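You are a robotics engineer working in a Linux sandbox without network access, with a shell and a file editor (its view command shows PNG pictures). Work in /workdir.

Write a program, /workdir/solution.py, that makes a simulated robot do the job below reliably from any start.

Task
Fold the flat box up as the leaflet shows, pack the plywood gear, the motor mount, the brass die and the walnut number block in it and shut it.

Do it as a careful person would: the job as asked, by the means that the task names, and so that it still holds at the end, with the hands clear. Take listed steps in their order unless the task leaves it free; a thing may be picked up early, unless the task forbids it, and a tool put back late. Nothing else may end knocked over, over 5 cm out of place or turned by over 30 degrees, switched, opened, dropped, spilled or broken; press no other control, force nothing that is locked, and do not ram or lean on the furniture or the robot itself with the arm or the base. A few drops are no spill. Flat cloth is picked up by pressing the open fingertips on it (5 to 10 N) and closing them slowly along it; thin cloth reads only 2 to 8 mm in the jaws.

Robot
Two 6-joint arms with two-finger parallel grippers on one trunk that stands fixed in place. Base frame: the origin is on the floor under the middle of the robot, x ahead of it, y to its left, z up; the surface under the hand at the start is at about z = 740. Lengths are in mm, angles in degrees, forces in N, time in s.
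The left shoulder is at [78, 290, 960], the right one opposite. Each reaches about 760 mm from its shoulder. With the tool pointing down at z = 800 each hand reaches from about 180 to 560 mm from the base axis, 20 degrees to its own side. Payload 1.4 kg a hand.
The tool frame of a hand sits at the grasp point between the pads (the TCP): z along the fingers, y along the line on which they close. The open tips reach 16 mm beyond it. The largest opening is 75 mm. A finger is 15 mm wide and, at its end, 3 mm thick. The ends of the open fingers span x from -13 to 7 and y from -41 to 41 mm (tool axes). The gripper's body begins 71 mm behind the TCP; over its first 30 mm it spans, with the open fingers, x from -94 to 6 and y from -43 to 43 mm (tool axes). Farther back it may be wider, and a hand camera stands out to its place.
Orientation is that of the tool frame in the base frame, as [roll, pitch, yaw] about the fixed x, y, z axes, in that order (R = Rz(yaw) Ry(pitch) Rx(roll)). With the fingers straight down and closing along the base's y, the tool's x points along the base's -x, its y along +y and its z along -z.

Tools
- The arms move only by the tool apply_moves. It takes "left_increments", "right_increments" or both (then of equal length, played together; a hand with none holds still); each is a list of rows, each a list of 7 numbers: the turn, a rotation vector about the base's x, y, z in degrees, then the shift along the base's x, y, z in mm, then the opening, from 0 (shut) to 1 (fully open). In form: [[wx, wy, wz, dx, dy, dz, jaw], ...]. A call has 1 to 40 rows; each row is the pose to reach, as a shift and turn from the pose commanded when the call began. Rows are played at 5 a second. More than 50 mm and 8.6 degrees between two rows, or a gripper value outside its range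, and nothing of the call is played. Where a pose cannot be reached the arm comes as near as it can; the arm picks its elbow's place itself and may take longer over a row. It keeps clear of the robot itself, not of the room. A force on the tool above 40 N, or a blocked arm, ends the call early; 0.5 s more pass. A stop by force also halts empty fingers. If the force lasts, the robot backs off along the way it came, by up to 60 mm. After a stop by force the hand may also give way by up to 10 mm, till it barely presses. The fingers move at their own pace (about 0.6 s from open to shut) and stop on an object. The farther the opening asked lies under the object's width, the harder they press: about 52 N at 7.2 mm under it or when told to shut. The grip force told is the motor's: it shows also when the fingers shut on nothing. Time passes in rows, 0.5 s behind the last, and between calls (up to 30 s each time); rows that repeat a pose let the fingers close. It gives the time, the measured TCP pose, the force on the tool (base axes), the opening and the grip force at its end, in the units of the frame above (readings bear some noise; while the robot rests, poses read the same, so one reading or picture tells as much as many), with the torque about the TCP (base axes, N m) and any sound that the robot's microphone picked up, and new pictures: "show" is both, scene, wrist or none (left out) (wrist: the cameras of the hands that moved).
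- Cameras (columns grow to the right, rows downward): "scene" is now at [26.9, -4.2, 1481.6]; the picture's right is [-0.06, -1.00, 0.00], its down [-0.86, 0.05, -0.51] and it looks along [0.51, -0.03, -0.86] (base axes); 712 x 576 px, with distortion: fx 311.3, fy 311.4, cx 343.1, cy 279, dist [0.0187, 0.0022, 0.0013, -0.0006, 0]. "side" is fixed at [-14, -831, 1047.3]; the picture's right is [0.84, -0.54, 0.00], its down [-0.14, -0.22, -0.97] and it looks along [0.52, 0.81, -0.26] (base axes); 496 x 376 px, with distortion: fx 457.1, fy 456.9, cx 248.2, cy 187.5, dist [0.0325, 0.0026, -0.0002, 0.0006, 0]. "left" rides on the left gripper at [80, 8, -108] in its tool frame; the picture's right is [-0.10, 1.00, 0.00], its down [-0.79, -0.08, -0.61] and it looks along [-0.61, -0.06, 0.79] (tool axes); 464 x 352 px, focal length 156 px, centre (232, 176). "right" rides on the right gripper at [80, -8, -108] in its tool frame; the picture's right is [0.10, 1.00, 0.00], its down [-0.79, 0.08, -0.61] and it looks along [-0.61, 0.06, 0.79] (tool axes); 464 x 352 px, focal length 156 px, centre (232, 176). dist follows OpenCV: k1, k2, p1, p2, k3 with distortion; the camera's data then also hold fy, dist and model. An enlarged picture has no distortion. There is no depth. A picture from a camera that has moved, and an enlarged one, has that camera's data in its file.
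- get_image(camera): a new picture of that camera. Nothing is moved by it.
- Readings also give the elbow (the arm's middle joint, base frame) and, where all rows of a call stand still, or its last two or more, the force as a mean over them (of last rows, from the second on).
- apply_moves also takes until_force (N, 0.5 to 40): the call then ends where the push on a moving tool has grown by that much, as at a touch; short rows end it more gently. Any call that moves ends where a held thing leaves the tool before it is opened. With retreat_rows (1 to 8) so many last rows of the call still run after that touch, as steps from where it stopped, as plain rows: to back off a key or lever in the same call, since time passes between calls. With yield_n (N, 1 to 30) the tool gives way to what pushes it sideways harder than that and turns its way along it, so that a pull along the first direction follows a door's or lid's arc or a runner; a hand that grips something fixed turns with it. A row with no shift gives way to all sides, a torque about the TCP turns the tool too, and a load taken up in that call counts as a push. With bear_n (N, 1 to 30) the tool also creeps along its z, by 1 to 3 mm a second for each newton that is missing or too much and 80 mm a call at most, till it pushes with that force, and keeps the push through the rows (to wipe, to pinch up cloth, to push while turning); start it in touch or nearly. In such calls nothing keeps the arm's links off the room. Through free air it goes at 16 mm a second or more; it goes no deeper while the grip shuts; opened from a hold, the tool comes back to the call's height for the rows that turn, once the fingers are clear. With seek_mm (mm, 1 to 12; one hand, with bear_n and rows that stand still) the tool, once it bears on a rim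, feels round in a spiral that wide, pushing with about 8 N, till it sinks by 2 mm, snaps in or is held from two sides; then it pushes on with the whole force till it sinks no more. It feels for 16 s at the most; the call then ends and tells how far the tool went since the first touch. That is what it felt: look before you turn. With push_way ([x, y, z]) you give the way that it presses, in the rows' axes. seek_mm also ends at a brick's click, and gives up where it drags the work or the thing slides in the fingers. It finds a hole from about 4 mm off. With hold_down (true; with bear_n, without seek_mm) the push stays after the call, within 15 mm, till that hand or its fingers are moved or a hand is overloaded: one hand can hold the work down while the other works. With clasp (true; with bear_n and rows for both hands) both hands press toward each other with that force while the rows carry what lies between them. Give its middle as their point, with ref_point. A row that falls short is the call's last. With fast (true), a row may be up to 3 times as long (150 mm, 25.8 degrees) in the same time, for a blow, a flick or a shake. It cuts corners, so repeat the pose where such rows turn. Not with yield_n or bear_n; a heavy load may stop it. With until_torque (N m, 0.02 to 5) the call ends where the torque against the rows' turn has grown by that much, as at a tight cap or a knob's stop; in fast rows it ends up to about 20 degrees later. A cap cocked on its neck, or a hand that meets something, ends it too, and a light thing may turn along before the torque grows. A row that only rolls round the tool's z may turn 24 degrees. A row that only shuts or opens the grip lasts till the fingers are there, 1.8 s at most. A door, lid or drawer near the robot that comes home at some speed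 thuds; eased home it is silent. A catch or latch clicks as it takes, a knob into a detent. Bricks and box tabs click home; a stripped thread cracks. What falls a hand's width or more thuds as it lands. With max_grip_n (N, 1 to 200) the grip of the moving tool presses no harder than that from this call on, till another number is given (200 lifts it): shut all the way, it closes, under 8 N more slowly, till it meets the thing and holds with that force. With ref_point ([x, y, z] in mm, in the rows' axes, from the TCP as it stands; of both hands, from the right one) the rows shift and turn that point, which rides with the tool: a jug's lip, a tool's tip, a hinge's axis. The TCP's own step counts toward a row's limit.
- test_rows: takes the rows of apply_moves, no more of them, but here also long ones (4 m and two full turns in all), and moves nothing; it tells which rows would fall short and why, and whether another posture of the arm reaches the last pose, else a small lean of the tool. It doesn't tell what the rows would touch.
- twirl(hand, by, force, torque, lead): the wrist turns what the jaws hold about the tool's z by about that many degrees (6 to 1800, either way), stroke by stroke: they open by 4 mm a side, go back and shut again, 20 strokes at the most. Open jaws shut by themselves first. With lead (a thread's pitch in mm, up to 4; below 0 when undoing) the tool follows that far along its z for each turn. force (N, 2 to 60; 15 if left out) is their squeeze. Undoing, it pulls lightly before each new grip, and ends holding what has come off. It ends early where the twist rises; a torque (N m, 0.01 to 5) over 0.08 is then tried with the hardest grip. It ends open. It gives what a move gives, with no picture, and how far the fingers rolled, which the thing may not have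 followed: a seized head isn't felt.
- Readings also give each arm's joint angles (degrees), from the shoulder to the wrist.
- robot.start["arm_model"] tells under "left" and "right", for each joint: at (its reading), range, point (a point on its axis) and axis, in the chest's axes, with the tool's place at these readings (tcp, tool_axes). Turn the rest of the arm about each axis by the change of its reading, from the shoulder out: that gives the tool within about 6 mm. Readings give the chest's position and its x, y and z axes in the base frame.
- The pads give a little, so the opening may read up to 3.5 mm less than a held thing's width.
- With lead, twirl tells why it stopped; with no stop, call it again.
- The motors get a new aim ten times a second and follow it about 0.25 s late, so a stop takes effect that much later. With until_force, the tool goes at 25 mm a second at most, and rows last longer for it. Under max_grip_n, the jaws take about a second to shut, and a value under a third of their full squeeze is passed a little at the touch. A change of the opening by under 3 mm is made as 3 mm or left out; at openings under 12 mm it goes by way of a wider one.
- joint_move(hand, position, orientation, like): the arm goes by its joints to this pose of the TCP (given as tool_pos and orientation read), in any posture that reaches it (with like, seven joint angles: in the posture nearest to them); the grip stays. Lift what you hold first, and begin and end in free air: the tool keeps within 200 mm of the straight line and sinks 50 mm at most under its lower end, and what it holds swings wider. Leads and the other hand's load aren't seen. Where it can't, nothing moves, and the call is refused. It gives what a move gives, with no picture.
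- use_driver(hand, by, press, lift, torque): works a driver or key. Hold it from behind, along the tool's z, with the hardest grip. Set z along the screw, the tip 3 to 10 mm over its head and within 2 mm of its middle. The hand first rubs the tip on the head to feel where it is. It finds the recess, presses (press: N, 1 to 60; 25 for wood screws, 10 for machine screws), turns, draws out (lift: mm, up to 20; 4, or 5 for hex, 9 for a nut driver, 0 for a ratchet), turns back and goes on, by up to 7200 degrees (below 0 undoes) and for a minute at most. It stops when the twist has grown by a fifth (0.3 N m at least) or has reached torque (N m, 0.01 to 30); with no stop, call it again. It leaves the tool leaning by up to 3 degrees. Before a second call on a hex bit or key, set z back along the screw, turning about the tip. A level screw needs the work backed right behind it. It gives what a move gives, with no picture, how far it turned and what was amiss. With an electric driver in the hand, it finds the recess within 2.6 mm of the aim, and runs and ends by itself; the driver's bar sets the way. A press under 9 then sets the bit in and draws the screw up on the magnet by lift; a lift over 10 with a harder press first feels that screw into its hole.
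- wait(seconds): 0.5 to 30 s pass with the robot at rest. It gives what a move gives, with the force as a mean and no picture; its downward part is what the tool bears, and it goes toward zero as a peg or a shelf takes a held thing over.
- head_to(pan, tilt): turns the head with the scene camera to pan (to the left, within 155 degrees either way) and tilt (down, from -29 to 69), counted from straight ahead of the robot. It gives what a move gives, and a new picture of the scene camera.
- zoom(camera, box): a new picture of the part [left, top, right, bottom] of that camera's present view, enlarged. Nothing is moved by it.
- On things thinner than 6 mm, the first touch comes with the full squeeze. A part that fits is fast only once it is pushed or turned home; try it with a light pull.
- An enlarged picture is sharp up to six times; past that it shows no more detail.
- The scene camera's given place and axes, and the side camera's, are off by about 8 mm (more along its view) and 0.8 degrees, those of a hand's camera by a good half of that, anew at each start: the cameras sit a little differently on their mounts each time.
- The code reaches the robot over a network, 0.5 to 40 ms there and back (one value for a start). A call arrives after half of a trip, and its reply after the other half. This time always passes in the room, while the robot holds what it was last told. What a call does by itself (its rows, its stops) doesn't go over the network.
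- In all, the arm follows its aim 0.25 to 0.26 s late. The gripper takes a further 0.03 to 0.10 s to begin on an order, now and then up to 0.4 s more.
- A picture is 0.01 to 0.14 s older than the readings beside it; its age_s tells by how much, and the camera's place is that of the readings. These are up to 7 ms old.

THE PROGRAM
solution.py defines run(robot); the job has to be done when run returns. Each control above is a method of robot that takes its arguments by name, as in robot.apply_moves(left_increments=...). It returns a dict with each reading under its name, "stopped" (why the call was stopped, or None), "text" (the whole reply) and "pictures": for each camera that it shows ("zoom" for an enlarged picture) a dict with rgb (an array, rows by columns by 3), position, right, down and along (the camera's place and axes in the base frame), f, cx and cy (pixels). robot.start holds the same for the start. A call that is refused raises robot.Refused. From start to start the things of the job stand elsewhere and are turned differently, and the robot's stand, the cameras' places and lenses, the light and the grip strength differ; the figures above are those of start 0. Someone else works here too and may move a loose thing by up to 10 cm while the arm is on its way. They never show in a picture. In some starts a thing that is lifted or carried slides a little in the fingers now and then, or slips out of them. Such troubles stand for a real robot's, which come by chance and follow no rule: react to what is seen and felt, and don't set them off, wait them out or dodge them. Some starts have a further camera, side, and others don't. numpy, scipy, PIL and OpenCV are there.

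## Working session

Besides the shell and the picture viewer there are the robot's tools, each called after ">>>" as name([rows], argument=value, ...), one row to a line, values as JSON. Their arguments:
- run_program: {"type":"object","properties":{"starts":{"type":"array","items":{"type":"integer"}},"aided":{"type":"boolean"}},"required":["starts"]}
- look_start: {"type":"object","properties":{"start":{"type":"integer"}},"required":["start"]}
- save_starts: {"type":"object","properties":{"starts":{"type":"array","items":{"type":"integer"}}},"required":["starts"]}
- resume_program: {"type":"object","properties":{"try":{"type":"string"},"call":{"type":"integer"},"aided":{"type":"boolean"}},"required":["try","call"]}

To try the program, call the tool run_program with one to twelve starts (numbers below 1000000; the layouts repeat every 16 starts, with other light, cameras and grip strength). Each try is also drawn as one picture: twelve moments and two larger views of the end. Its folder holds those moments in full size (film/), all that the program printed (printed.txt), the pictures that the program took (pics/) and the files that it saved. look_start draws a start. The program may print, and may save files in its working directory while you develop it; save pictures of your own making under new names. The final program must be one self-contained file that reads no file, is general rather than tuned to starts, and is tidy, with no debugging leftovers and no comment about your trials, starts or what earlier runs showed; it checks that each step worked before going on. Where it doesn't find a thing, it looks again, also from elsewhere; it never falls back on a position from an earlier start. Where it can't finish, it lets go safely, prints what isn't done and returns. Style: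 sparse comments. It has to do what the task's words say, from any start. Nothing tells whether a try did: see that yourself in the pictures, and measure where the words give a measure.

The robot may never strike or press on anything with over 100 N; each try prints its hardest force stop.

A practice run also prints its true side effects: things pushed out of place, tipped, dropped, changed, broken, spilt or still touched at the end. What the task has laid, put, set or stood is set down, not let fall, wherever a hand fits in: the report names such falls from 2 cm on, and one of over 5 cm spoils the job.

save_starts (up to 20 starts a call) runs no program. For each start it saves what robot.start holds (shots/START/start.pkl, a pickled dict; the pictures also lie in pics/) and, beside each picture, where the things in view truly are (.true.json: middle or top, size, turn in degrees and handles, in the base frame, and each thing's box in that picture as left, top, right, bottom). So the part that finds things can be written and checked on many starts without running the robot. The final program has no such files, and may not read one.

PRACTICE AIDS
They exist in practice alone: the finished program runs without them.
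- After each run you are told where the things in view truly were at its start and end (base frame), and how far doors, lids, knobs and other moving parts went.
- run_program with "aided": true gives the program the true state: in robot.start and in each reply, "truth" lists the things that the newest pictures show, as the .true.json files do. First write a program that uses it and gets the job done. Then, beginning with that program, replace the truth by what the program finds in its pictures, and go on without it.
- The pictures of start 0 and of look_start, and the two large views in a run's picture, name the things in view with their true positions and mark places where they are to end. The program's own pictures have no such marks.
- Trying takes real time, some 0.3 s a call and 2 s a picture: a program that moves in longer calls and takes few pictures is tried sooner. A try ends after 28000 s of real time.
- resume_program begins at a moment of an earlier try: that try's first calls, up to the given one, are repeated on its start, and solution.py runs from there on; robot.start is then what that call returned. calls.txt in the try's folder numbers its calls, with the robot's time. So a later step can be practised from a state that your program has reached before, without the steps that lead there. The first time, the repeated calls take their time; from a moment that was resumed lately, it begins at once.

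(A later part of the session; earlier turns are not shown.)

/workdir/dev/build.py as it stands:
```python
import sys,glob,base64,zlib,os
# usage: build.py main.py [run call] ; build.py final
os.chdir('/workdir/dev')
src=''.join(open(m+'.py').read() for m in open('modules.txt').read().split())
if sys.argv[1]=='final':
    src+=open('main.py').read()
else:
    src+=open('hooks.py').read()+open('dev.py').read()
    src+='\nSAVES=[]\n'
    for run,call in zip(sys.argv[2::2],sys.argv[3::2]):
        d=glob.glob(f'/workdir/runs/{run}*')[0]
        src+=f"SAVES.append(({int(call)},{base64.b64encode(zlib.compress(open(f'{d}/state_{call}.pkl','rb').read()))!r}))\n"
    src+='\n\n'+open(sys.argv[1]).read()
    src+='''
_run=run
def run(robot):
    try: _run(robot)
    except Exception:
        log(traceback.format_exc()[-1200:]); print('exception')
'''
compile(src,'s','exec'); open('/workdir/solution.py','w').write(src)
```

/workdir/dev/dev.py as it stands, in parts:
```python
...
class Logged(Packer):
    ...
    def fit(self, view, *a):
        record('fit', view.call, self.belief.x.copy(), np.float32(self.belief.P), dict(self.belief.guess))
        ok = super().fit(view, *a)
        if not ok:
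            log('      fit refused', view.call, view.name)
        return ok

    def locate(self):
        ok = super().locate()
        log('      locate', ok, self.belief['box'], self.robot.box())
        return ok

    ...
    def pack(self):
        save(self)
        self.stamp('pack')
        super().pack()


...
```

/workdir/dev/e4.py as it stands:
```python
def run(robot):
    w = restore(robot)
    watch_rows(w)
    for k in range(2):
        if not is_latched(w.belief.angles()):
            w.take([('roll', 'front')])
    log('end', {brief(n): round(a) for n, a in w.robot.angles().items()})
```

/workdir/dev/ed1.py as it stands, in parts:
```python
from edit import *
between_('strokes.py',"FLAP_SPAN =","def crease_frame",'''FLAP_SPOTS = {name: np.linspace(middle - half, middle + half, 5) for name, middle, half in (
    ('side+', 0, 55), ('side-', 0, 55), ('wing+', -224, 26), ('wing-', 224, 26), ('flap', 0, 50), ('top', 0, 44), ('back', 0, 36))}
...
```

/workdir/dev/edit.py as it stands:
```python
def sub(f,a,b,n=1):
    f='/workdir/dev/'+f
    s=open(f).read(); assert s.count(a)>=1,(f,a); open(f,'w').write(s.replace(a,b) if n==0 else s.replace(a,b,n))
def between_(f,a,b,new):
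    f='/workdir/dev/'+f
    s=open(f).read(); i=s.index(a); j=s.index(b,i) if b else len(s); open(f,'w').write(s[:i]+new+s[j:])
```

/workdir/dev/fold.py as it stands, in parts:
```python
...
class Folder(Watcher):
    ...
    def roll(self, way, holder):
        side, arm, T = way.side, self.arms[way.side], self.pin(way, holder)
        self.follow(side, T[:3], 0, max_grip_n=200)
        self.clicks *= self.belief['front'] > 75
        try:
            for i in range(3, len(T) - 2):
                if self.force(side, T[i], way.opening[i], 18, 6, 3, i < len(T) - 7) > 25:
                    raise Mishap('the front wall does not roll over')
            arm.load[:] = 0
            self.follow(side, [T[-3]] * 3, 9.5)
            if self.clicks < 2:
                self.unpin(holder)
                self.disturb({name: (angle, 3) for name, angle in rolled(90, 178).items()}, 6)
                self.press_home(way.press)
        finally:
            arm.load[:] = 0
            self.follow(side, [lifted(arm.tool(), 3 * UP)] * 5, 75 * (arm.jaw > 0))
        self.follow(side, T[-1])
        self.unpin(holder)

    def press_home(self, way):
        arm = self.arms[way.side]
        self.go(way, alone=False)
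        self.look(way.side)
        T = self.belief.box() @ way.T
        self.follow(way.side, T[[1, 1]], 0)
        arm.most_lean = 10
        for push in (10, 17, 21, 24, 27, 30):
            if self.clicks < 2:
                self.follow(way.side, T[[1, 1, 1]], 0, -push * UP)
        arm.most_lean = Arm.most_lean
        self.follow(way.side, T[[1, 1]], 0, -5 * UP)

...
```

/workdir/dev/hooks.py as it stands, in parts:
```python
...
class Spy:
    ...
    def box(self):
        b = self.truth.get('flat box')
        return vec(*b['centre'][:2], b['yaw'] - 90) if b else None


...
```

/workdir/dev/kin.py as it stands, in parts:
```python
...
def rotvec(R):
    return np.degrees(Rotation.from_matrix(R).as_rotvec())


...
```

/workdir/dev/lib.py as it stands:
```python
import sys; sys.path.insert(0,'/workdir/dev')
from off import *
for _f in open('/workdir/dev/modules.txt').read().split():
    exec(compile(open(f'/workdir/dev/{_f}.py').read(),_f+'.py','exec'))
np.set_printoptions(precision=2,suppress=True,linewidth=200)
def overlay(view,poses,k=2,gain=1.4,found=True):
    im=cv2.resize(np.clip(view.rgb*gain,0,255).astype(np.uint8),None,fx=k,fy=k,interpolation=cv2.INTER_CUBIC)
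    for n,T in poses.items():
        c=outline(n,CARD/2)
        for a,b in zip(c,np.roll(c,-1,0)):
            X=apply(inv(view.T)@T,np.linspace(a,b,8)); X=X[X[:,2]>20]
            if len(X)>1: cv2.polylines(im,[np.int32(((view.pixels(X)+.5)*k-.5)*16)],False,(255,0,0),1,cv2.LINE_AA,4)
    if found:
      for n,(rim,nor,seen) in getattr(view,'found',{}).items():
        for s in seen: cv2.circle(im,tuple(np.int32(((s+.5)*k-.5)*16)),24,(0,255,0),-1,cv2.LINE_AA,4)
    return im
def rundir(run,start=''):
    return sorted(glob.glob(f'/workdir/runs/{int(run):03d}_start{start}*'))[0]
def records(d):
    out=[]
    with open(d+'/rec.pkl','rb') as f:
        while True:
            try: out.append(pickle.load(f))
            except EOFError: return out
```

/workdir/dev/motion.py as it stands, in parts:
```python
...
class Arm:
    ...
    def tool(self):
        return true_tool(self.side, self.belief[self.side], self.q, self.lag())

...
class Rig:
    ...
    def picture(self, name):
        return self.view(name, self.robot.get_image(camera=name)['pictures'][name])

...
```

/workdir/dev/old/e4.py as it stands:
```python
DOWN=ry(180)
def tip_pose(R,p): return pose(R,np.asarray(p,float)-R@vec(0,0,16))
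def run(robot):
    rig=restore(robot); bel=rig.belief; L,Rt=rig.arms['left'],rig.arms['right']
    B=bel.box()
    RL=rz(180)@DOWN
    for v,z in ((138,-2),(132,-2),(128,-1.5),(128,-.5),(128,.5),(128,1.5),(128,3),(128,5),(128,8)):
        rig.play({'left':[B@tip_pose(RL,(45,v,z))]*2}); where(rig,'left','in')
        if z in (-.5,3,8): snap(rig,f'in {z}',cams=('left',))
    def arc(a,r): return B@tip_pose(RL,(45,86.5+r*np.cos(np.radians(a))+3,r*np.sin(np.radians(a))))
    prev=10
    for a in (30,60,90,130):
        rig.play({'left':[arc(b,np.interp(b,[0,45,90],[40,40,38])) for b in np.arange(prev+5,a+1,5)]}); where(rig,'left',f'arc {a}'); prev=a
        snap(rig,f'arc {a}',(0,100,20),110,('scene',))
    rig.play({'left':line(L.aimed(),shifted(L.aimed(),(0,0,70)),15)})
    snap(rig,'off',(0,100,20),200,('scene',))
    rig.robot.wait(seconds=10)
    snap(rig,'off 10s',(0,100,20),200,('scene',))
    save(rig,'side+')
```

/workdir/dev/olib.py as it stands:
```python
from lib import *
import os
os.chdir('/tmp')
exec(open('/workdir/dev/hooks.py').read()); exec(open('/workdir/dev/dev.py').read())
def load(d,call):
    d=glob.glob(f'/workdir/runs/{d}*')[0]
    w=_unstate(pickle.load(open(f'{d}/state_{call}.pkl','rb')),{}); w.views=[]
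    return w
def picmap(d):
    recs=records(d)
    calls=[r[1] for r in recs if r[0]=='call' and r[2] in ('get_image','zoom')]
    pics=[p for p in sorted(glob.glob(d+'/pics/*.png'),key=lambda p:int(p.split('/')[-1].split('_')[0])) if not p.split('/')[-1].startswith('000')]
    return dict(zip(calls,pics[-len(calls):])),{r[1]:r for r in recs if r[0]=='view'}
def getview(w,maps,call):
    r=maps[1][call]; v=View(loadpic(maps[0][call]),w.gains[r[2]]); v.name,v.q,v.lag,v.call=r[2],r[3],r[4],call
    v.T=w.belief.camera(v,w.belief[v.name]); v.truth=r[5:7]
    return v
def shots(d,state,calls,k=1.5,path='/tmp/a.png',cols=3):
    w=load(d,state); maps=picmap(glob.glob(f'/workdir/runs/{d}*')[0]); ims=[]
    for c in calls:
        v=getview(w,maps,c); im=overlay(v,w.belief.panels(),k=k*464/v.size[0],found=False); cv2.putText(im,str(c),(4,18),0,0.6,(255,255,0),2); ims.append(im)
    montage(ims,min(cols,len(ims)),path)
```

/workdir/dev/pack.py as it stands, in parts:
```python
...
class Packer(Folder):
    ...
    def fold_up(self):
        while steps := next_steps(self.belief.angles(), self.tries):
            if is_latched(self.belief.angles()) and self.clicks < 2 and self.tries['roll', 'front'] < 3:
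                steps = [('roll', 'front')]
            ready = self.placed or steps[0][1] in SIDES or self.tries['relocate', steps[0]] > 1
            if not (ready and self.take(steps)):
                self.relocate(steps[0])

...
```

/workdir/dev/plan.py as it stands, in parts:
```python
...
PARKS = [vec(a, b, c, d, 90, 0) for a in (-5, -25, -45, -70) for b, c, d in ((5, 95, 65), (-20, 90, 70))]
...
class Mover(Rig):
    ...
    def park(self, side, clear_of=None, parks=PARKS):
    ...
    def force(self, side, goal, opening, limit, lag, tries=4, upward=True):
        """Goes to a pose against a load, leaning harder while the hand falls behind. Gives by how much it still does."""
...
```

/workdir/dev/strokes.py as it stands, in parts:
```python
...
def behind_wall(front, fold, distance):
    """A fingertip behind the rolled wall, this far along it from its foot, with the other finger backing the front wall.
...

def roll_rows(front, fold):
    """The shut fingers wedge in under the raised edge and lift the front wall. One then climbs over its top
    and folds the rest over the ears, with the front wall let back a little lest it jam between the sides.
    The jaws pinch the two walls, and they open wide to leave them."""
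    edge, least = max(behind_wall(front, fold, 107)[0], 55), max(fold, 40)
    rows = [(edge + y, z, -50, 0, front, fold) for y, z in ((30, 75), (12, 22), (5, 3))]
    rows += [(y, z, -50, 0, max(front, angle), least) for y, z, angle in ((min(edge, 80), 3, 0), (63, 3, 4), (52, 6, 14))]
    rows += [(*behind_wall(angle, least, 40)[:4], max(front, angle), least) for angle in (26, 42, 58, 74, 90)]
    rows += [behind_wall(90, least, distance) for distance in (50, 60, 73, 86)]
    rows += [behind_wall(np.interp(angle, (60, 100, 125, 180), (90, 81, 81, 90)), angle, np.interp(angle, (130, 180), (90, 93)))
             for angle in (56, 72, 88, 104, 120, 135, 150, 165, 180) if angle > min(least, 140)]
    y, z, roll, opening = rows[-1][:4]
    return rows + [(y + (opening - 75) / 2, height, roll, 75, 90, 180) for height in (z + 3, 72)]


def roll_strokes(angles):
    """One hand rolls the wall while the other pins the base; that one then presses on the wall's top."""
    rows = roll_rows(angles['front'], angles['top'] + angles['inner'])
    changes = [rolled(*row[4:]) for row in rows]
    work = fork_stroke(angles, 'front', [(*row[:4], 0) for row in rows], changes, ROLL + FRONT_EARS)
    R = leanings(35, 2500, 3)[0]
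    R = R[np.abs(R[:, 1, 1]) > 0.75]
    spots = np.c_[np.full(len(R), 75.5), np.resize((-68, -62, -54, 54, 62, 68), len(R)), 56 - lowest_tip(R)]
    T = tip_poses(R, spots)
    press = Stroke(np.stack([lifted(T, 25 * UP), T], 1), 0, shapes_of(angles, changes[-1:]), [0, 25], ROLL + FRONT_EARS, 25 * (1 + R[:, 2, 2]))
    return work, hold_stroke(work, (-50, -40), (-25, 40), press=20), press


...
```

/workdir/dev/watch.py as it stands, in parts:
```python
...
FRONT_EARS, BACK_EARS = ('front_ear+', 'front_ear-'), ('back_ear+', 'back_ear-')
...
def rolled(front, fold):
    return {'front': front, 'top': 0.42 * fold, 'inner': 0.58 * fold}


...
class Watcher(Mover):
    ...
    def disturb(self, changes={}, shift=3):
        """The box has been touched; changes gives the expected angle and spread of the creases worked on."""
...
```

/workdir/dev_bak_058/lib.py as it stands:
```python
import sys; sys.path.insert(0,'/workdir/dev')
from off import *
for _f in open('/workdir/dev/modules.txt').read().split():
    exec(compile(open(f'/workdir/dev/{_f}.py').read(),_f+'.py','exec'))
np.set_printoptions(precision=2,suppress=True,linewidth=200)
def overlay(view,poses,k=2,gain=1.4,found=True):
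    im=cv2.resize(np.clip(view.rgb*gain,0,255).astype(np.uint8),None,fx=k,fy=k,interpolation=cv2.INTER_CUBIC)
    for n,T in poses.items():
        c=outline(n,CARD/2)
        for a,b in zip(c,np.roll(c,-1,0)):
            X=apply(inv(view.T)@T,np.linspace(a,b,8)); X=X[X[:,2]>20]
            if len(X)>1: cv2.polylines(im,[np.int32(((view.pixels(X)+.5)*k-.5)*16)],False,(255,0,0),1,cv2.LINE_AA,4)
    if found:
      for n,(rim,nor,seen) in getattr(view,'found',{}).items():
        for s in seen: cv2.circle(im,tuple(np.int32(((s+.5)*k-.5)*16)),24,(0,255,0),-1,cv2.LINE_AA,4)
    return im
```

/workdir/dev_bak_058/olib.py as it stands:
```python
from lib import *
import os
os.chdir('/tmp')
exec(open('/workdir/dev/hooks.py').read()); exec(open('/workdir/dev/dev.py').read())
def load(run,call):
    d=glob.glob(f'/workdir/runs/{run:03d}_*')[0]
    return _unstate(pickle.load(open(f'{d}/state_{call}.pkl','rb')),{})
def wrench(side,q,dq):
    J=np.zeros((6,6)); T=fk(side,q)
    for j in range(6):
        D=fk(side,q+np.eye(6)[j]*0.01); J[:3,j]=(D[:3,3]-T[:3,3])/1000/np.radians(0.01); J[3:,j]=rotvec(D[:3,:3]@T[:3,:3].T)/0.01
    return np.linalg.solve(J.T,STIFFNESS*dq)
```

```bash
cd /workdir/dev; python3 calls.py 071_start24 288 297 | cut -c1-200; python3 calls.py 071_start24 362 372 | cut -c1-200;  python3 calls.py 072_start21 383 393 | cut -c1-200; cat > t3.py <<'E'
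from olib import *
for run in ('071_start24','072_start21'):
    print(run,[(r[1],*r[6].round().astype(int).tolist()) for r in records(glob.glob('/workdir/runs/'+run)[0]) if r[0]=='view' and r[6] is not None][:34:2])
E
python3 t3.py
```

```text
288 l 4 w10/10 g5 tips [[80, 47, 20], [70, 47, 20]] z [ 0.  -0.4 -0.9] F [-2  1  1] lag [ 0.1 -1.1 -0.2 -1.6 -0.8  0.9] q [ 48  33 111  16 105  38] 
289 r 9 w0/0 g36 tips [[-37, -27, 92], [-37, -27, 92]] z [ 0.2 -0.2 -1. ] F [ 0  0 -1] lag [-0.5  1.6  0.8 -1.3 -0.8 -0.3] q [ 25  26 103  36  89  38] 
290 r 14 w0/0 g36 tips [[74, -50, 82], [74, -50, 82]] z [ 0.3  0.2 -0.9] F [-5 -3  0] lag [-0.4 -1.8  1.6 -1.2  1.2  0.7] q [ 32  62  43  70  68 -18] 
292 r 3 w0/0 g36 tips [[73, -44, 56], [73, -44, 56]] z [ 0.3  0.2 -0.9] F [5 1 0] lag [-0.5  1.8  0.3  0.2  1.   0.7] q [ 32  62  50  64  68 -18] 
293 r 3 w0/0 g35 tips [[71, -44, 52], [71, -44, 52]] z [ 0.3  0.2 -0.9] F [1 0 3] lag [-0.4 -1.5 -1.1  0.8 -0.9  0.6] q [ 32  62  51  63  68 -19] 
294 r 3 w0/0 g35 tips [[70, -44, 50], [70, -44, 50]] z [ 0.3  0.2 -0.9] F [0 0 9] lag [-0.4 -3.9 -2.1  1.2 -2.4  0.9] q [ 32  62  51  63  68 -20] 
295 r 3 w0/0 g36 tips [[71, -45, 52], [71, -45, 52]] z [ 0.3  0.2 -0.9] F [ 1 -2  5] lag [-0.5 -5.5 -2.9  1.6 -3.8  1.3] q [ 32  62  51  63  68 -19] stopped in row 3 (left hand): 
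296 l 2 w10/10 g2 tips [[85, 45, 21], [75, 45, 21]] z [ 0.  -0.4 -0.9] F [1 0 0] lag [ 0.  -1.1 -0.4 -1.4 -0.7  0.5] q [ 48  33 111  16 105  38] 
296 r 2 w0/0 g36 tips [[70, -44, 49], [70, -44, 49]] z [ 0.3  0.2 -0.9] F [ 2 -1 16] lag [-0.4 -5.1 -2.9  1.5 -3.4  1.1] q [ 32  62  51  63  68 -20] 
297 r 3 w0/0 g0 tips [[51, -32, 13], [51, -32, 13]] z [ 0.3  0.3 -0.9] F [1 0 0] lag [-0.6 -2.8 -1.2  1.6 -2.8  0.1] q [ 32  66  53  63  70 -21] stopped in row 3 (right hand):
363 l 3 w10/10 g3 tips [[84, 65, 7], [75, 65, 6]] z [ 0.  -0.4 -0.9] F [ 1 -1 -2] lag [ 0.3  0.7 -0.  -0.8  0.6  0.9] q [ 43  33 115  14 103  33] 
364 r 9 w0/0 g0 tips [[-54, -1, 86], [-54, -1, 86]] z [ 0.2  0.1 -1. ] F [ 0  0 -1] lag [-0.   1.9  1.6 -1.6 -0.3  0.1] q [24 39 84 53 78 14] 
365 joint_move
366 r 9 w0/0 g0 tips [[73, -49, 83], [73, -49, 83]] z [ 0.5  0.1 -0.8] F [-5 -3  0] lag [-0.3 -1.5  1.4  0.7  1.3  0.9] q [31 52 64 43 65 -6] 
368 r 3 w0/0 g0 tips [[71, -43, 55], [71, -43, 55]] z [ 0.5  0.1 -0.8] F [0 0 1] lag [-0.4 -1.  -0.8  0.8  0.9 -0.8] q [32 53 70 37 65 -5] 
369 r 4 w0/0 g2 tips [[69, -39, 46], [69, -39, 46]] z [ 0.5  0.1 -0.8] F [ 0 -2 11] lag [-0.4 -4.1 -2.4 -1.4 -2.   0.2] q [32 54 70 37 65 -5] 
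370 r 3 w0/0 g2 tips [[68, -38, 43], [68, -39, 43]] z [ 0.5  0.1 -0.8] F [ 2 -2 18] lag [-0.5 -6.6 -3.5 -3.3 -4.6  0.7] q [32 54 71 36 65 -5] 
371 r 3 w1/0 g3 tips [[67, -38, 41], [67, -38, 41]] z [ 0.5  0.1 -0.8] F [ 0 -3 22] lag [-0.6 -7.9 -4.4 -3.9 -6.   1. ] q [31 54 71 36 64 -5] 
372 r 3 w0/0 g1 tips [[69, -40, 46], [69, -40, 46]] z [ 0.5  0.1 -0.8] F [ 1 -3  9] lag [-0.7 -2.2 -0.9 -1.2 -1.5 -0.3] q [31 54 71 36 64 -5] 
383 l 2 w10/10 g3 tips [[77, 51, 17], [67, 51, 17]] z [ 0.  -0.2 -1. ] F [ 0 -2  5] lag [ 0.3 -2.1 -0.9 -0.6 -1.   1. ] q [ 41  33 111  28  98  32] 
383 r 2 w0/0 g42 tips [[-60, -22, -3], [-60, -22, -3]] z [ 0.3  0.2 -0.9] F [ 1  0 23] lag [ 0.  -6.4 -3.2  3.4 -5.2  1.8] q [ 26  52  85  43  66 -19] 
385 l 3 w10/10 g2 tips [[77, 50, 17], [68, 50, 17]] z [ 0.  -0.2 -1. ] F [-1 -1  2] lag [ 0.1 -1.  -0.2 -0.5 -0.1  0.8] q [ 41  33 111  28  98  32] 
386 r 9 w0/0 g41 tips [[-55, -27, 86], [-55, -27, 86]] z [ 0.3  0.2 -0.9] F [ 0  0 -2] lag [-0.   2.1  1.4 -1.6 -0.3 -0. ] q [ 26  43  78  57  65 -20] 
387 joint_move
388 r 9 w0/0 g42 tips [[68, -68, 84], [68, -68, 84]] z [ 0.5  0.2 -0.8] F [-6 -3 -1] lag [-0.3 -1.2  0.4 -0.3  1.3 -0.7] q [ 33  66  37  65  56 -16] 
390 r 3 w0/0 g42 tips [[67, -67, 56], [67, -67, 56]] z [ 0.5  0.2 -0.8] F [ 0 -1  2] lag [-0.5 -0.5 -2.1  1.8  1.1 -0.5] q [ 33  68  41  61  56 -16] 
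391 r 4 w0/0 g42 tips [[66, -66, 49], [66, -66, 49]] z [ 0.5  0.3 -0.8] F [ 6  1 13] lag [-0.8 -3.9 -3.2  0.5 -3.7  0.6] q [ 32  68  42  60  55 -16] 
392 r 3 w0/0 g42 tips [[66, -66, 46], [66, -66, 46]] z [ 0.5  0.3 -0.8] F [ 5  0 19] lag [-0.8 -6.6 -3.7 -0.3 -6.6  1.3] q [ 32  68  43  59  55 -16] 
393 r 3 w0/0 g42 tips [[66, -65, 50], [66, -65, 50]] z [ 0.5  0.3 -0.8] F [-4 -3  7] lag [-0.9 -2.2 -1.7  0.4 -2.2  0.1] q [ 32  68  43  59  54 -16] 
071_start24 [(213, 381, -69, 81), (216, 381, -69, 81), (291, 381, -72, 82), (304, 402, -40, 81), (306, 402, -40, 81), (314, 402, -40, 81), (376, 399, -38, 81)]
072_start21 [(245, 376, -6, 82), (248, 376, -6, 82), (329, 373, -19, 84), (331, 373, -19, 84), (338, 373, -19, 84), (397, 372, -18, 84)]
```

```bash
cd /workdir/dev; cat > ed2.py <<'E'
from edit import *
between_('strokes.py','def roll_rows(','def roll_strokes','''def roll_rows(front, fold):
    """The shut fingers get under the raised edge, lift it till the front wall stays off the table, and then raise that.
    One climbs over its top and folds the rest over the ears, with the front wall let back a little lest it jam between
    the sides. The jaws pinch the two walls, and they open wide to leave them."""
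    edge, least = max(behind_wall(front, fold, 107)[0], 55), max(fold, 40)
    rows = [(edge + y, z, -50, 0, front, fold) for y, z in ((30, 75), (12, 22), (5, 3))]
    if front < 14:
        rows += [(y, z, -50, 0, max(front, angle), least) for y, z, angle in (
            (min(edge, 80), 3, 0), (65, 4, 2), (62, 16, 14), (56, 27, 26), (47, 38, 40), (58, 19, 18), (60, 4, 14))]
    rows += [(y, 3, -50, 0, max(front, 14), least) for y in (52, 43)]
    rows += [(*behind_wall(angle, least, 40)[:4], max(front, angle), least) for angle in (26, 42, 58, 74, 88)]
    rows += [behind_wall(88, least, distance) for distance in (50, 60, 73, 86)]
    rows += [behind_wall(np.interp(angle, (60, 95, 125, 180), (88, 83, 83, 90)), angle, np.interp(angle, (130, 180), (90, 93)))
             for angle in (56, 72, 88, 104, 120, 135, 150, 165, 180) if angle > min(least, 140)]
    y, z, roll, opening = rows[-1][:4]
    return rows + [(y + (opening - 75) / 2, height, roll, 75, 90, 180) for height in (z + 3, 72)]


''')
sub('strokes.py',"np.full(len(R), 75.5), np.resize((-68, -62, -54, 54, 62, 68), len(R))","np.full(len(R), 77), np.resize((-68, -62, -54, 54, 62, 68), len(R))")
sub('strokes.py',"ROLL + FRONT_EARS, 25 * (1 + R[:, 2, 2]))","ROLL + FRONT_EARS,\n                   15 * (1 + R[:, 2, 2]) + 25 * np.abs(R[:, 0, 2] + 0.1))")
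sub('fold.py',"""                if self.force(side, T[i], way.opening[i], 18, 6, 3, i < len(T) - 7) > 25:
""","""                if way.opening[i] and not way.opening[i - 1]:
                    self.disturb({name: (angle, 9) for name, angle in rolled(88, self.belief['top'] + self.belief['inner']).items()}, 6)
                    self.fit(self.picture(side), (16, 8, 4, 3))
                    T = self.belief.box() @ way.T
                pressing = i >= len(T) - 7
                if self.force(side, T[i], way.opening[i], 18, 6, 3, not pressing) > (16 if pressing else 25):
""")
sub('fold.py',"""        for push in (10, 17, 21, 24, 27, 30):
            if self.clicks < 2:
""","""        for push in (10, 17, 21, 24, 27, 30):
            if self.clicks < 2 and arm.tool()[2, 3] > T[1, 2, 3] - 22:
""")
sub('dry.py',"    def fit(s,*a): return True","    def fit(s,*a): return True\n    def locate(s): return True")
E
python3 ed2.py; python3 build.py e4.py 065_start24 212 065_start21 244; cat > t3.py <<'E'
import dry
from dry import *
w=setup(2)
for side in ('left','right'): assert w.park(side,parks=PARKS[::-1])
for n,b in w.room.blocks.items(): print(n,b[0][:2,3].round())
try:
    w.fold_up(); w.pack()
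except Trouble as e: print(e)
pickle.dump((w.room,w.belief,w.tries),open('/tmp/w2.pkl','wb'))
for n,b in w.room.blocks.items(): print(n,b[0][:2,3].round(),rotvec(b[0][:3,:3])[2].round())
print(w.belief['box'],' '.join(w.notes))
E
export OMP_NUM_THREADS=1 OPENBLAS_NUM_THREADS=1; (timeout 900 python3 t3.py > /tmp/d1.txt 2>&1 &)
```

```text
(no output)
```

>>> resume_program(try="065_start21", call=244, aided=true)

```text
start 21: the program ran to its end; ended at 849 s after 161 calls; force stops 0; side effects: none; picture: runs/073_start21/film.png
truly, at the start (base frame, mm): flat box middle [392.0, -136.0, 741.0], turned 124.0 degrees; plywood gear middle [508.0, 93.0, 749.0], turned 35.0 degrees; flat box inside top [390.0, -137.0, 743.0], turned 124.0 degrees; motor mount middle [684.0, 187.0, 748.0], turned 57.0 degrees; brass die middle [739.0, 56.0, 748.0], turned -24.0 degrees; walnut number block middle [600.0, 122.0, 749.0], turned 131.0 degrees; flat box back wall middle [302.0, -195.0, 741.0], turned to -0.0 degrees (shut 90.0, open 0.0); flat box left side middle [454.0, -229.0, 741.0], turned to 0.0 degrees (shut 90.0, open 0.0); flat box right side middle [329.0, -43.0, 741.0], turned to 0.0 degrees (shut 90.0, open 0.0); flat box left back ear middle [365.0, -288.0, 741.0], turned to 0.0 degrees (shut 90.0, open 0.0); flat box right back ear middle [241.0, -102.0, 741.0], turned to 0.0 degrees (shut 90.0, open 0.0); flat box front wall middle [481.0, -76.0, 741.0], turned to -0.0 degrees (shut 90.0, open 0.0); flat box right front ear middle [419.0, 17.0, 741.0], turned to -0.0 degrees (shut 90.0, open 0.0); flat box lid middle [218.0, -252.0, 741.0], turned to 0.0 degrees (shut 90.0, open 0.0); flat box wall top middle [505.0, -60.0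, 741.0], turned to -0.0 degrees (shut 90.0, open 0.0); flat box left front ear middle [543.0, -170.0, 741.0], turned to -0.0 degrees (shut 90.0, open 0.0)
truly, at the end (base frame, mm): flat box middle [377.0, -9.0, 742.0], turned 172.0 degrees; plywood gear middle [274.0, -469.0, 749.0], turned 51.0 degrees; flat box inside top [376.0, -10.0, 743.0], turned 172.0 degrees; motor mount middle [659.0, 203.0, 748.0], turned 56.0 degrees; brass die middle [739.0, 56.0, 748.0], turned -24.0 degrees; walnut number block middle [600.0, 122.0, 749.0], turned 131.0 degrees; flat box right front ear middle [331.0, 77.0, 768.0], turned to 89.6 degrees (shut 90.0, open 0.0); flat box wall top middle [388.0, 69.0, 793.0], turned to 80.0 degrees (shut 90.0, open 0.0); flat box left front ear middle [445.0, 61.0, 768.0], turned to 89.6 degrees (shut 90.0, open 0.0); flat box inner wall middle [388.0, 65.0, 769.0], turned to 99.1 degrees (shut 90.0, open 0.0); flat box front wall middle [389.0, 72.0, 767.0], turned to 89.5 degrees (shut 90.0, open 0.0); flat box left side middle [463.0, -21.0, 767.0], turned to 88.8 degrees (shut 90.0, open 0.0); flat box right side middle [291.0, 4.0, 767.0], turned to 88.8 degrees (shut 90.0, open 0.0); flat box left back ear middle [423.0, -101.0, 768.0], turned to 77.7 degrees (shut 90.0, open 0.0); flat box right back ear middle [307.0, -80.0, 768.0], turned to 85.7 degrees (shut 90.0, open 0.0); carriage middle [559.0, 198.0, 754.0], turned -124.0 degrees
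truly, parts that move: flat box back wall turns from 90 (shut) to 0 (open) degrees: -0 at the start, -0 to 0.2 on the way, 0 at the end; flat box left side turns from 90 (shut) to 0 (open) degrees: 0 at the start, 0 to 88.8 on the way, 88.8 at the end; flat box right side turns from 90 (shut) to 0 (open) degrees: 0 at the start, 0 to 88.8 on the way, 88.8 at the end; flat box left back ear turns from 90 (shut) to 0 (open) degrees: 0 at the start, 0 to 77.8 on the way, 77.7 at the end; flat box right back ear turns from 90 (shut) to 0 (open) degrees: 0 at the start, 0 to 85.8 on the way, 85.7 at the end; flat box front wall turns from 90 (shut) to 0 (open) degrees: -0 at the start, -0 to 90.9 on the way, 89.5 at the end; flat box right front ear turns from 90 (shut) to 0 (open) degrees: -0 at the start, -0 to 97.2 on the way, 89.6 at the end; flat box lid turns from 90 (shut) to 0 (open) degrees: 0 at the start, -0.2 to 0 on the way, -0.2 at the end
```

>>> resume_program(try="065_start24", call=212, aided=true)

```text
start 24: the program ran to its end; ended at 818 s after 175 calls; force stops 0; side effects: none; picture: runs/074_start24/film.png
truly, at the start (base frame, mm): flat box middle [261.0, 62.0, 741.0], turned -172.0 degrees; plywood gear middle [343.0, 376.0, 749.0], turned -27.0 degrees; flat box inside top [262.0, 61.0, 743.0], turned -172.0 degrees; motor mount middle [551.0, 526.0, 748.0], turned 84.0 degrees; brass die middle [356.0, 568.0, 748.0], turned -124.0 degrees; walnut number block middle [534.0, 392.0, 749.0], turned -13.0 degrees; flat box back wall middle [276.0, -44.0, 741.0], turned to -0.0 degrees (shut 90.0, open 0.0); flat box left side middle [372.0, 77.0, 741.0], turned to 0.0 degrees (shut 90.0, open 0.0); flat box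 right side middle [150.0, 47.0, 741.0], turned to -0.0 degrees (shut 90.0, open 0.0); flat box inner wall middle [239.0, 225.0, 741.0], turned to -0.0 degrees (shut 90.0, open 0.0); flat box left back ear middle [387.0, -28.0, 741.0], turned to 0.0 degrees (shut 90.0, open 0.0); flat box right back ear middle [165.0, -59.0, 741.0], turned to 0.0 degrees (shut 90.0, open 0.0); flat box front wall middle [247.0, 169.0, 741.0], turned to -0.0 degrees (shut 90.0, open 0.0); flat box wall top middle [243.0, 197.0, 741.0], turned to -0.0 degrees (shut 90.0, open 0.0); flat box left front ear middle [358.0, 184.0, 741.0], turned to -0.0 degrees (shut 90.0, open 0.0); flat box lid middle [290.0, -145.0, 741.0], turned to 0.0 degrees (shut 90.0, open 0.0)
truly, at the end (base frame, mm): flat box middle [377.0, -64.0, 742.0], turned 170.0 degrees; plywood gear middle [343.0, 376.0, 749.0], turned -27.0 degrees; flat box inside top [377.0, -66.0, 743.0], turned 170.0 degrees; motor mount middle [551.0, 526.0, 748.0], turned 84.0 degrees; brass die middle [356.0, 568.0, 748.0], turned -124.0 degrees; walnut number block middle [534.0, 392.0, 749.0], turned -13.0 degrees; flat box wall top middle [391.0, 13.0, 793.0], turned to 79.2 degrees (shut 90.0, open 0.0); flat box right front ear middle [334.0, 23.0, 768.0], turned to 89.6 degrees (shut 90.0, open 0.0); flat box left front ear middle [448.0, 4.0, 768.0], turned to 89.6 degrees (shut 90.0, open 0.0); flat box inner wall middle [390.0, 10.0, 769.0], turned to 99.9 degrees (shut 90.0, open 0.0); flat box front wall middle [391.0, 17.0, 767.0], turned to 89.5 degrees (shut 90.0, open 0.0); flat box left side middle [463.0, -79.0, 767.0], turned to 88.8 degrees (shut 90.0, open 0.0); flat box right side middle [292.0, -49.0,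 767.0], turned to 88.8 degrees (shut 90.0, open 0.0); flat box right back ear middle [306.0, -134.0, 768.0], turned to 84.6 degrees (shut 90.0, open 0.0); flat box left back ear middle [422.0, -153.0, 768.0], turned to 85.3 degrees (shut 90.0, open 0.0); flat box back wall middle [359.0, -170.0, 742.0], turned to -0.1 degrees (shut 90.0, open 0.0)
truly, parts that move: flat box back wall turns from 90 (shut) to 0 (open) degrees: -0 at the start, -0.1 to 0.2 on the way, -0.1 at the end; flat box left side turns from 90 (shut) to 0 (open) degrees: 0 at the start, 0 to 88.8 on the way, 88.8 at the end; flat box right side turns from 90 (shut) to 0 (open) degrees: -0 at the start, -0 to 88.8 on the way, 88.8 at the end; flat box inner wall turns from 90 (shut) to 0 (open) degrees: -0 at the start, -0 to 122 on the way, 99.9 at the end; flat box left back ear turns from 90 (shut) to 0 (open) degrees: 0 at the start, 0 to 85.4 on the way, 85.3 at the end; flat box right back ear turns from 90 (shut) to 0 (open) degrees: 0 at the start, 0 to 84.8 on the way, 84.6 at the end; flat box front wall turns from 90 (shut) to 0 (open) degrees: -0 at the start, -0 to 92.3 on the way, 89.5 at the end; flat box wall top turns from 90 (shut) to 0 (open) degrees: -0 at the start, -0 to 80 on the way, 79.2 at the end
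```

```bash
cd /workdir/dev; for d in ../runs/073* ../runs/074*; do cat $d/log.txt | tr -s ' ' | tr '\n' ' ' | cut -c1-2500; echo; done; cat /tmp/d1.txt
```

```text
[246 t688 w5] s245 ('roll', 'front') left -4 3  [0/23/15 n1 b1 F3]  [3/28/19 n1 b3 F4]  [7/30/19 n1 b4 F4]  [15/32/19 n3 b6 F6]  [29/38/21 n1 b3 F6]  [22/29/17 n1 b5 F3]  [10/28/18 n3 b6 F4]  [14/28/18 n2 b5 F3]  [17/28/18 n1 b2 F4]  [26/27/16 n2 b5 F5]  [42/24/16 n1 b2 F5]  [52/24/16 n1 b4 F7]  [69/24/16 n1 b4 F6]  [87/24/16 n1 b3 F5]  [84/24/16 n3 b12 F3]  [84/29/17 n1 b6 F3]  [86/28/17 n3 b10 F2]  [82/29/18 n1 b2 F3]  [88/30/19 n1 b3 F2]  [88/36/22 n3 b6 F2]  [87/44/28 n3 b6 F2]  [87/58/33 n2 b6 F5]  [86/64/41 n2 b5 F6]  [87/71/57 n1 b2 F5]  [88/71/70 n2 b5 F8]  [88/74/89 n1 b3 F6]  [90/67/113 n5 b1 F9]  m344 g0 box 374,-13,81 e-2,-7,-0.9 | front 89/90 top 41/77! inner 56/102! s- 90/89 [347 t774 w147] s346 ('roll', 'front') left -10 -2  [90/76/103 n1 b4 F2]  [90/76/103 n1 b1 F2]  [90/76/103 n1 b3 F4]  [90/76/103 n1 b1 F3]  [90/76/103 n1 b2 F3]  [90/76/103 n1 b1 F3]  [90/76/103 n1 b3 F3]  [90/76/103 n1 b3 F2]  [90/76/103 n1 b3 F2]  [90/75/104 n1 b3 F3]  [90/75/104 n1 b4 F2]  [90/75/104 n1 b2 F3]  [90/75/104 n1 b5 F3]  [90/75/104 n2 b3 F3]  [90/75/104 n1 b5 F2]  [90/75/104 n1 b2 F1]  [90/74/106 n1 b3 F5]  >> 399 heard: click, click  m403 g0 box 374,-16,81 e-3,-7,-1.4 | top 78/80 inner 101/99 s+ 90/89 fe+ 90/90 fe- 90/90 end {'be-': 78, 's-': 89, 'back': 0, 'fe-': 90, 'be+': 86, 'w-': 0, 's+': 89, 'lid': 0, 'front': 90, 'fe+': 90, 'top': 80, 'inner': 99} 

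[214 t625 w4] s213 ('roll', 'front') left -2 5  [3/8/24 n1 b4 F3]  [6/11/32 n1 b4 F4]  [13/12/32 n1 b3 F4]  [19/12/28 n3 b6 F5]  [35/11/27 n1 b4 F5]  [26/8/22 n3 b5 F3]  [19/8/25 n1 b6 F2]  [21/8/26 n1 b2 F4]  [24/10/29 n1 b2 F4]  [30/9/25 n1 b4 F4]  [40/8/21 n3 b4 F6]  [52/6/21 n1 b4 F7]  [68/6/21 n1 b3 F6]  [89/6/21 n1 b4 F4]  [89/6/21 n3 b13 F1]  [90/8/22 n1 b5 F2]  [91/9/22 n3 b9 F4]  [90/10/25 n1 b3 F3]  [91/13/32 n1 b3 F3]  [92/15/38 n3 b11 F2]  [90/19/48 n3 b10 F4]  [88/19/83 n1 b6 F4]  [89/16/95 n1 b5 F6]  [89/17/104 n3 b5 F10]  [90/24/111 n3 b5 F17]  [90/37/117 n2 b4 F20]  [90/55/122 n1 b2 F14]  m311 g1 box 374,-66,80 e-5,0,0.0 | front 51/52 top 43/33! inner 61/71! be+ 87/85 [318 t732 w163] s317 ('roll', 'front') left 3 4  [52/33/71 n1 b2 F2]  [52/33/71 n1 b1 F2]  [52/33/71 n1 b3 F3]  [52/33/71 n1 b1 F3]  [53/33/71 n1 b4 F3]  [66/33/71 n1 b5 F3]  [81/32/69 n1 b5 F3]  [82/32/69 n1 b6 F2]  [83/32/68 n3 b6 F4]  [87/30/68 n1 b3 F3]  [90/31/68 n1 b6 F4]  [85/32/69 n1 b5 F3]  [87/33/78 n3 b6 F4]  [88/32/91 n2 b5 F6]  [89/36/102 n3 b3 F14]  [90/53/119 n4 b7 F4]  [90/59/120 n4 b7 F7]  >> 381 heard: click, click  m385 g0 box 372,-63,80 e-5,1,0.1 | front 89/90 top 78/79 inner 101/100 s+ 90/89 fe+ 90/90 s- 89/89 fe- 88/90 end {'s+': 89, 'fe+': 90, 'be+': 85, 'front': 90, 'back': 0, 'fe-': 90, 'be-': 85, 'top': 79, 's-': 89, 'inner': 100, 'lid': 0, 'flap': 0} 

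wall 0 [ 601. -591.]
wall 1 [444. 451.]
wall 3 [-558. -568.]
leaflet [ 447. -343.]
thing 4000 [ -54. -684.]
plywood gear [465. -12.]
motor mount [577.  38.]
brass die [614. 110.]
walnut number block [670.  26.]
thing [523. 163.]
   ('none of', [('prise', 'side+')]) 1s 56
   places 112s [(108, 10), (105, 10), (104, 10), (104, 10)]
   ('none of', [('prise', 'top')]) 0s 152
   places 97s [(84, 8), (82, 8), (79, 8), (78, 8)]
   ('none of', [('prise', 'wing+')]) 0s 360
   places 13s [(69, 5), (69, 5), (67, 5), (58, 5)]
the walnut number block can not be reached
wall 0 [ 601. -591.] -44.0
wall 1 [444. 451.] 46.0
wall 3 [-558. -568.] -135.0
leaflet [ 447. -343.] -112.0
thing 4000 [ -54. -684.] 45.0
thing [523. 163.] 56.0
walnut number block [548. 266.] -110.0
plywood gear [371.  -9.] 74.0
motor mount [441. -29.] 74.0
brass die [359. -73.] 74.0
[400. -40.  74.] prR14 beR8 beR3 gearR9>(548,-112) blockL-16>(548,266) CARRYR15(380,-80,68) prR12 beR7 beR6 prL-3 swR20 swR26 swL31 swL18 roL8 prR14 beR13 prR15 beR12 CARRYL16(400,-40,74) prR10 beR7 beR8 liR19 swR16 pkR7/13 pkL-12/11 pkL4/8
```

```bash
cd /workdir/dev; python3 calls.py 073_start21 329 344 | cut -c1-170; echo; python3 calls.py 073_start21 391 400 | cut -c1-170; echo; python3 calls.py 074_start24 297 311 | cut -c1-170; echo;  python3 calls.py 074_start24 373 382 | cut -c1-170
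```

```text
329 l 3 w9/10 g6 tips [[78, 46, 21], [69, 47, 21]] z [ 0.  -0.4 -0.9] F [-1  0  4] lag [-0.  -1.2 -0.2  0.3  0.9  0.7] q [ 41  26 124  12 103  29] 
330 r 9 w0/0 g41 tips [[-43, -28, 89], [-43, -28, 89]] z [ 0.2 -0.2 -1. ] F [ 0  0 -1] lag [-0.1  1.7  1.3 -1.5 -0.6 -0.3] q [32 30 96 37 87 44] 
331 joint_move
332 r 21 w0/0 g41 tips [[68, -53, 83], [68, -53, 83]] z [ 0.4  0.3 -0.9] F [-5 -3  0] lag [-0.3 -1.7  1.4 -0.5  1.4 -1. ] q [30 60 56 62 60 99] 
334 r 3 w0/0 g42 tips [[68, -56, 57], [68, -56, 57]] z [ 0.4  0.3 -0.9] F [-2  0  1] lag [ 0.3 -1.4 -0.8  1.1  1.2 -0.8] q [ 30  62  58  58  60 100] 
335 r 4 w0/0 g42 tips [[65, -55, 50], [65, -55, 50]] z [ 0.4  0.3 -0.9] F [ 0 -1 11] lag [ 0.  -4.4 -2.2 -0.2 -5.7 -0.9] q [ 30  63  58  57  59 100] 
336 r 3 w0/0 g42 tips [[64, -55, 47], [64, -55, 47]] z [ 0.4  0.3 -0.9] F [ 1  0 18] lag [ -0.2  -6.8  -3.1  -1.1 -10.7  -1. ] q [ 29  63  59  57  58 100] 
337 r 3 w0/0 g42 tips [[64, -54, 46], [64, -54, 46]] z [ 0.4  0.3 -0.9] F [ 2  0 18] lag [ -0.2  -6.7  -3.   -1.3 -10.9  -1. ] q [ 29  63  59  57  58 100] 
338 r 3 w0/0 g42 tips [[64, -54, 46], [64, -54, 46]] z [ 0.4  0.3 -0.9] F [ 2 -1 18] lag [ -0.2  -6.7  -3.   -1.3 -11.   -1. ] q [ 29  63  59  57  58 100] 
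339 r 3 w0/0 g42 tips [[64, -53, 46], [64, -53, 46]] z [ 0.4  0.3 -0.9] F [ 2  1 17] lag [ -0.2  -6.7  -2.9  -1.3 -11.   -1. ] q [ 29  63  59  57  58 100] 
340 r 3 w0/0 g42 tips [[64, -54, 46], [64, -54, 46]] z [ 0.4  0.3 -0.9] F [ 1  1 18] lag [ -0.2  -6.7  -2.9  -1.4 -11.   -1. ] q [ 29  63  59  56  58 100] 
341 r 3 w0/0 g41 tips [[64, -54, 50], [64, -54, 50]] z [ 0.4  0.3 -0.9] F [-5 -2  5] lag [-0.2 -2.7 -0.2 -0.2 -3.9 -0.8] q [ 29  63  59  57  58 100] 
342 l 5 w74/75 g0 tips [[109, 45, 24], [34, 47, 23]] z [ 0.  -0.4 -0.9] F [ 1 -2 -1] lag [ 0.3  1.1 -0.4  0.4  0.9  0.5] q [ 41  25 124  12 102  28] 
343 l 4 w74/75 g0 tips [[111, 46, 79], [37, 46, 77]] z [ 0.  -0.4 -0.9] F [0 1 0] lag [-0.6  1.   1.2 -1.6 -0.7 -1. ] q [ 41  17 120  25 103  29] 
344 r 5 w0/0 g42 tips [[69, -62, 93], [69, -62, 93]] z [ 0.4  0.3 -0.9] F [ 1  0 -2] lag [-0.2  2.3  0.7 -0.9 -0.8 -0.7] q [ 29  60  54  63  58 100] 

392 l 3 w10/10 g3 tips [[77, 48, 24], [67, 48, 23]] z [ 0.  -0.4 -0.9] F [-1  1  5] lag [ 0.2 -1.4 -0.9  2.   1.3  1. ] q [ 41  25 124  13 103  29] 
393 r 9 w0/0 g42 tips [[-47, -30, 89], [-47, -30, 89]] z [ 0.1 -0.2 -1. ] F [ 1 -1 -1] lag [-0.4  1.5  1.4 -1.5 -0.5  0.3] q [33 30 96 36 90 42] 
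394 r 15 w0/0 g42 tips [[69, -67, 85], [69, -67, 85]] z [ 0.6 -0.1 -0.8] F [-4 -2  1] lag [-0.3 -1.6  1.4  0.8  1.   1.2] q [37 45 77 27 69 -8] 
396 r 3 w0/0 g41 tips [[68, -63, 56], [68, -63, 56]] z [ 0.5 -0.1 -0.8] F [0 1 1] lag [ 0.4 -1.1 -0.9  1.1  0.7 -1.2] q [37 47 80 22 69 -8] 
397 r 4 w0/0 g42 tips [[66, -62, 53], [66, -62, 53]] z [ 0.6 -0.1 -0.8] F [-1 -2  4] lag [ 0.  -4.9 -2.5 -3.5 -2.8 -0.4] q [36 47 81 21 68 -8] stopped in row 4 (left hand
398 l 2 w10/10 g2 tips [[78, 48, 23], [68, 48, 22]] z [ 0.  -0.4 -0.9] F [0 0 2] lag [ 0.1 -1.2 -0.8  1.1  0.8  0.8] q [ 41  26 124  12 102  29] 
398 r 2 w0/0 g42 tips [[65, -62, 49], [65, -62, 49]] z [ 0.6 -0.1 -0.8] F [-2 -2 12] lag [ 0.  -4.5 -2.4 -3.5 -2.6 -0.3] q [36 47 81 21 68 -7] 
399 r 3 w0/0 g42 tips [[65, -60, 47], [65, -60, 47]] z [ 0.5 -0.1 -0.8] F [-2 -3 20] lag [ 0.1 -7.  -4.4 -5.6 -4.2  0.1] q [36 48 81 22 68 -7] 
400 r 3 w0/0 g42 tips [[67, -61, 50], [67, -61, 50]] z [ 0.6 -0.1 -0.8] F [-1 -2 10] lag [ 0.1 -2.6 -1.3 -1.6 -1.4 -0.1] q [36 47 81 22 68 -7] 

297 r 9 w0/0 g36 tips [[-40, -22, 89], [-40, -22, 89]] z [ 0.2 -0.2 -1. ] F [ 0  0 -2] lag [-0.4  1.3  2.  -1.5 -0.7 -0.1] q [ 25  25 104  36  89  38] 
298 joint_move
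299 r 21 w0/0 g35 tips [[77, -48, 83], [77, -48, 83]] z [ 0.4  0.3 -0.9] F [-6 -2  0] lag [-0.2 -1.5  1.2 -0.9  1.3 -0.6] q [24 55 65 62 64 94] 
301 r 3 w0/0 g36 tips [[77, -49, 56], [77, -49, 56]] z [ 0.4  0.3 -0.9] F [0 0 1] lag [-0.1 -1.  -1.   1.1  1.1 -0.6] q [24 58 66 58 64 94] 
302 r 4 w0/0 g36 tips [[77, -50, 53], [77, -50, 53]] z [ 0.4  0.3 -0.9] F [ 3 -1 11] lag [-0.3 -4.3 -2.2  0.2 -4.7 -0.7] q [24 58 67 57 64 94] 
303 r 3 w0/0 g36 tips [[76, -48, 51], [76, -48, 51]] z [ 0.4  0.3 -0.9] F [-1 -3 19] lag [-0.5 -6.3 -3.5  0.5 -9.3 -0.7] q [24 59 67 57 63 94] 
304 r 3 w0/0 g36 tips [[76, -48, 50], [76, -48, 50]] z [ 0.4  0.3 -0.9] F [-1 -3 19] lag [ -0.5  -6.6  -3.7   0.5 -10.3  -0.8] q [24 59 67 57 63 94] 
305 r 3 w0/0 g35 tips [[76, -48, 50], [76, -48, 50]] z [ 0.4  0.3 -0.9] F [ 0 -3 20] lag [ -0.5  -6.6  -3.7   0.5 -10.4  -0.7] q [24 59 67 57 62 94] 
306 r 3 w0/0 g36 tips [[76, -48, 50], [76, -48, 50]] z [ 0.4  0.3 -0.9] F [-1 -2 20] lag [ -0.5  -6.6  -3.7   0.5 -10.4  -0.7] q [24 59 67 57 62 94] 
307 r 3 w0/0 g36 tips [[76, -49, 50], [76, -49, 50]] z [ 0.4  0.3 -0.9] F [ 0 -3 20] lag [ -0.6  -6.6  -3.8   0.5 -10.5  -0.7] q [24 59 67 57 62 94] 
308 r 3 w0/0 g36 tips [[77, -49, 53], [77, -49, 53]] z [ 0.4  0.3 -0.9] F [ 0 -2  8] lag [-0.6 -2.2 -1.3  0.4 -3.5 -0.5] q [24 59 67 57 62 94] 
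309 l 5 w75/75 g0 tips [[117, 51, 15], [42, 50, 13]] z [ 0.  -0.4 -0.9] F [ 0 -1  1] lag [ 0.4 -0.7 -0.5  0.3 -0.9  0.6] q [ 48  34 112  16 105  37] 
310 l 5 w75/75 g0 tips [[117, 52, 77], [42, 52, 75]] z [ 0.  -0.4 -0.9] F [ 0  0 -1] lag [ 0.1  1.6  1.4 -1.9  0.7  0.2] q [ 48  26 107  29 104  37] 
311 r 5 w0/0 g36 tips [[80, -50, 96], [80, -50, 96]] z [ 0.4  0.3 -0.9] F [ 0  0 -1] lag [-0.4  1.7  1.2 -0.8 -0.8 -0.4] q [24 54 64 63 62 94] 

373 l 3 w10/10 g3 tips [[85, 41, 7], [76, 41, 7]] z [ 0.  -0.4 -0.9] F [ 3 -1 -3] lag [-0.1  1.  -0.6 -2.   0.8  0.5] q [ 47  35 110  15 104  35] 
374 r 9 w0/0 g36 tips [[-27, -4, 89], [-27, -4, 89]] z [ 0.5 -0.1 -0.9] F [ 0 -1 -2] lag [ 0.1  1.3  2.1 -1.7 -0.1 -0.1] q [ 23  22 112  26  72   7] 
375 joint_move
376 r 22 w0/0 g35 tips [[74, -60, 82], [74, -60, 82]] z [ 0.2  0.3 -0.9] F [-5 -3  0] lag [-0.5 -1.3  0.8 -0.7 -0.9 -0.9] q [26 64 45 78 72 96] 
378 r 3 w0/0 g36 tips [[75, -60, 56], [75, -60, 56]] z [ 0.2  0.3 -0.9] F [0 0 1] lag [-0.5 -1.3 -0.7  0.6 -0.7 -1. ] q [26 65 49 73 73 97] 
379 r 3 w0/0 g36 tips [[74, -60, 51], [74, -60, 51]] z [ 0.2  0.3 -0.9] F [ 1 -1 12] lag [-0.5 -4.6 -2.4  1.1 -4.6 -0.9] q [26 65 49 72 73 97] 
380 r 3 w0/0 g36 tips [[74, -59, 49], [74, -59, 49]] z [ 0.2  0.3 -0.9] F [ 1 -3 19] lag [-0.5 -6.7 -3.6  1.7 -7.9 -1.2] q [26 66 49 72 73 97] 
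381 r 3 w0/0 g36 tips [[73, -59, 46], [73, -59, 46]] z [ 0.2  0.3 -0.9] F [ 1 -2 22] lag [-0.6 -8.1 -4.   1.7 -9.8 -1.3] q [26 66 49 72 73 97] 
382 r 3 w0/0 g36 tips [[73, -59, 50], [73, -59, 50]] z [ 0.2  0.3 -0.9] F [ 0 -1  6] lag [-0.7 -2.3 -1.8  1.3 -3.1 -0.6] q [26 66 48 73 72 97] 
```

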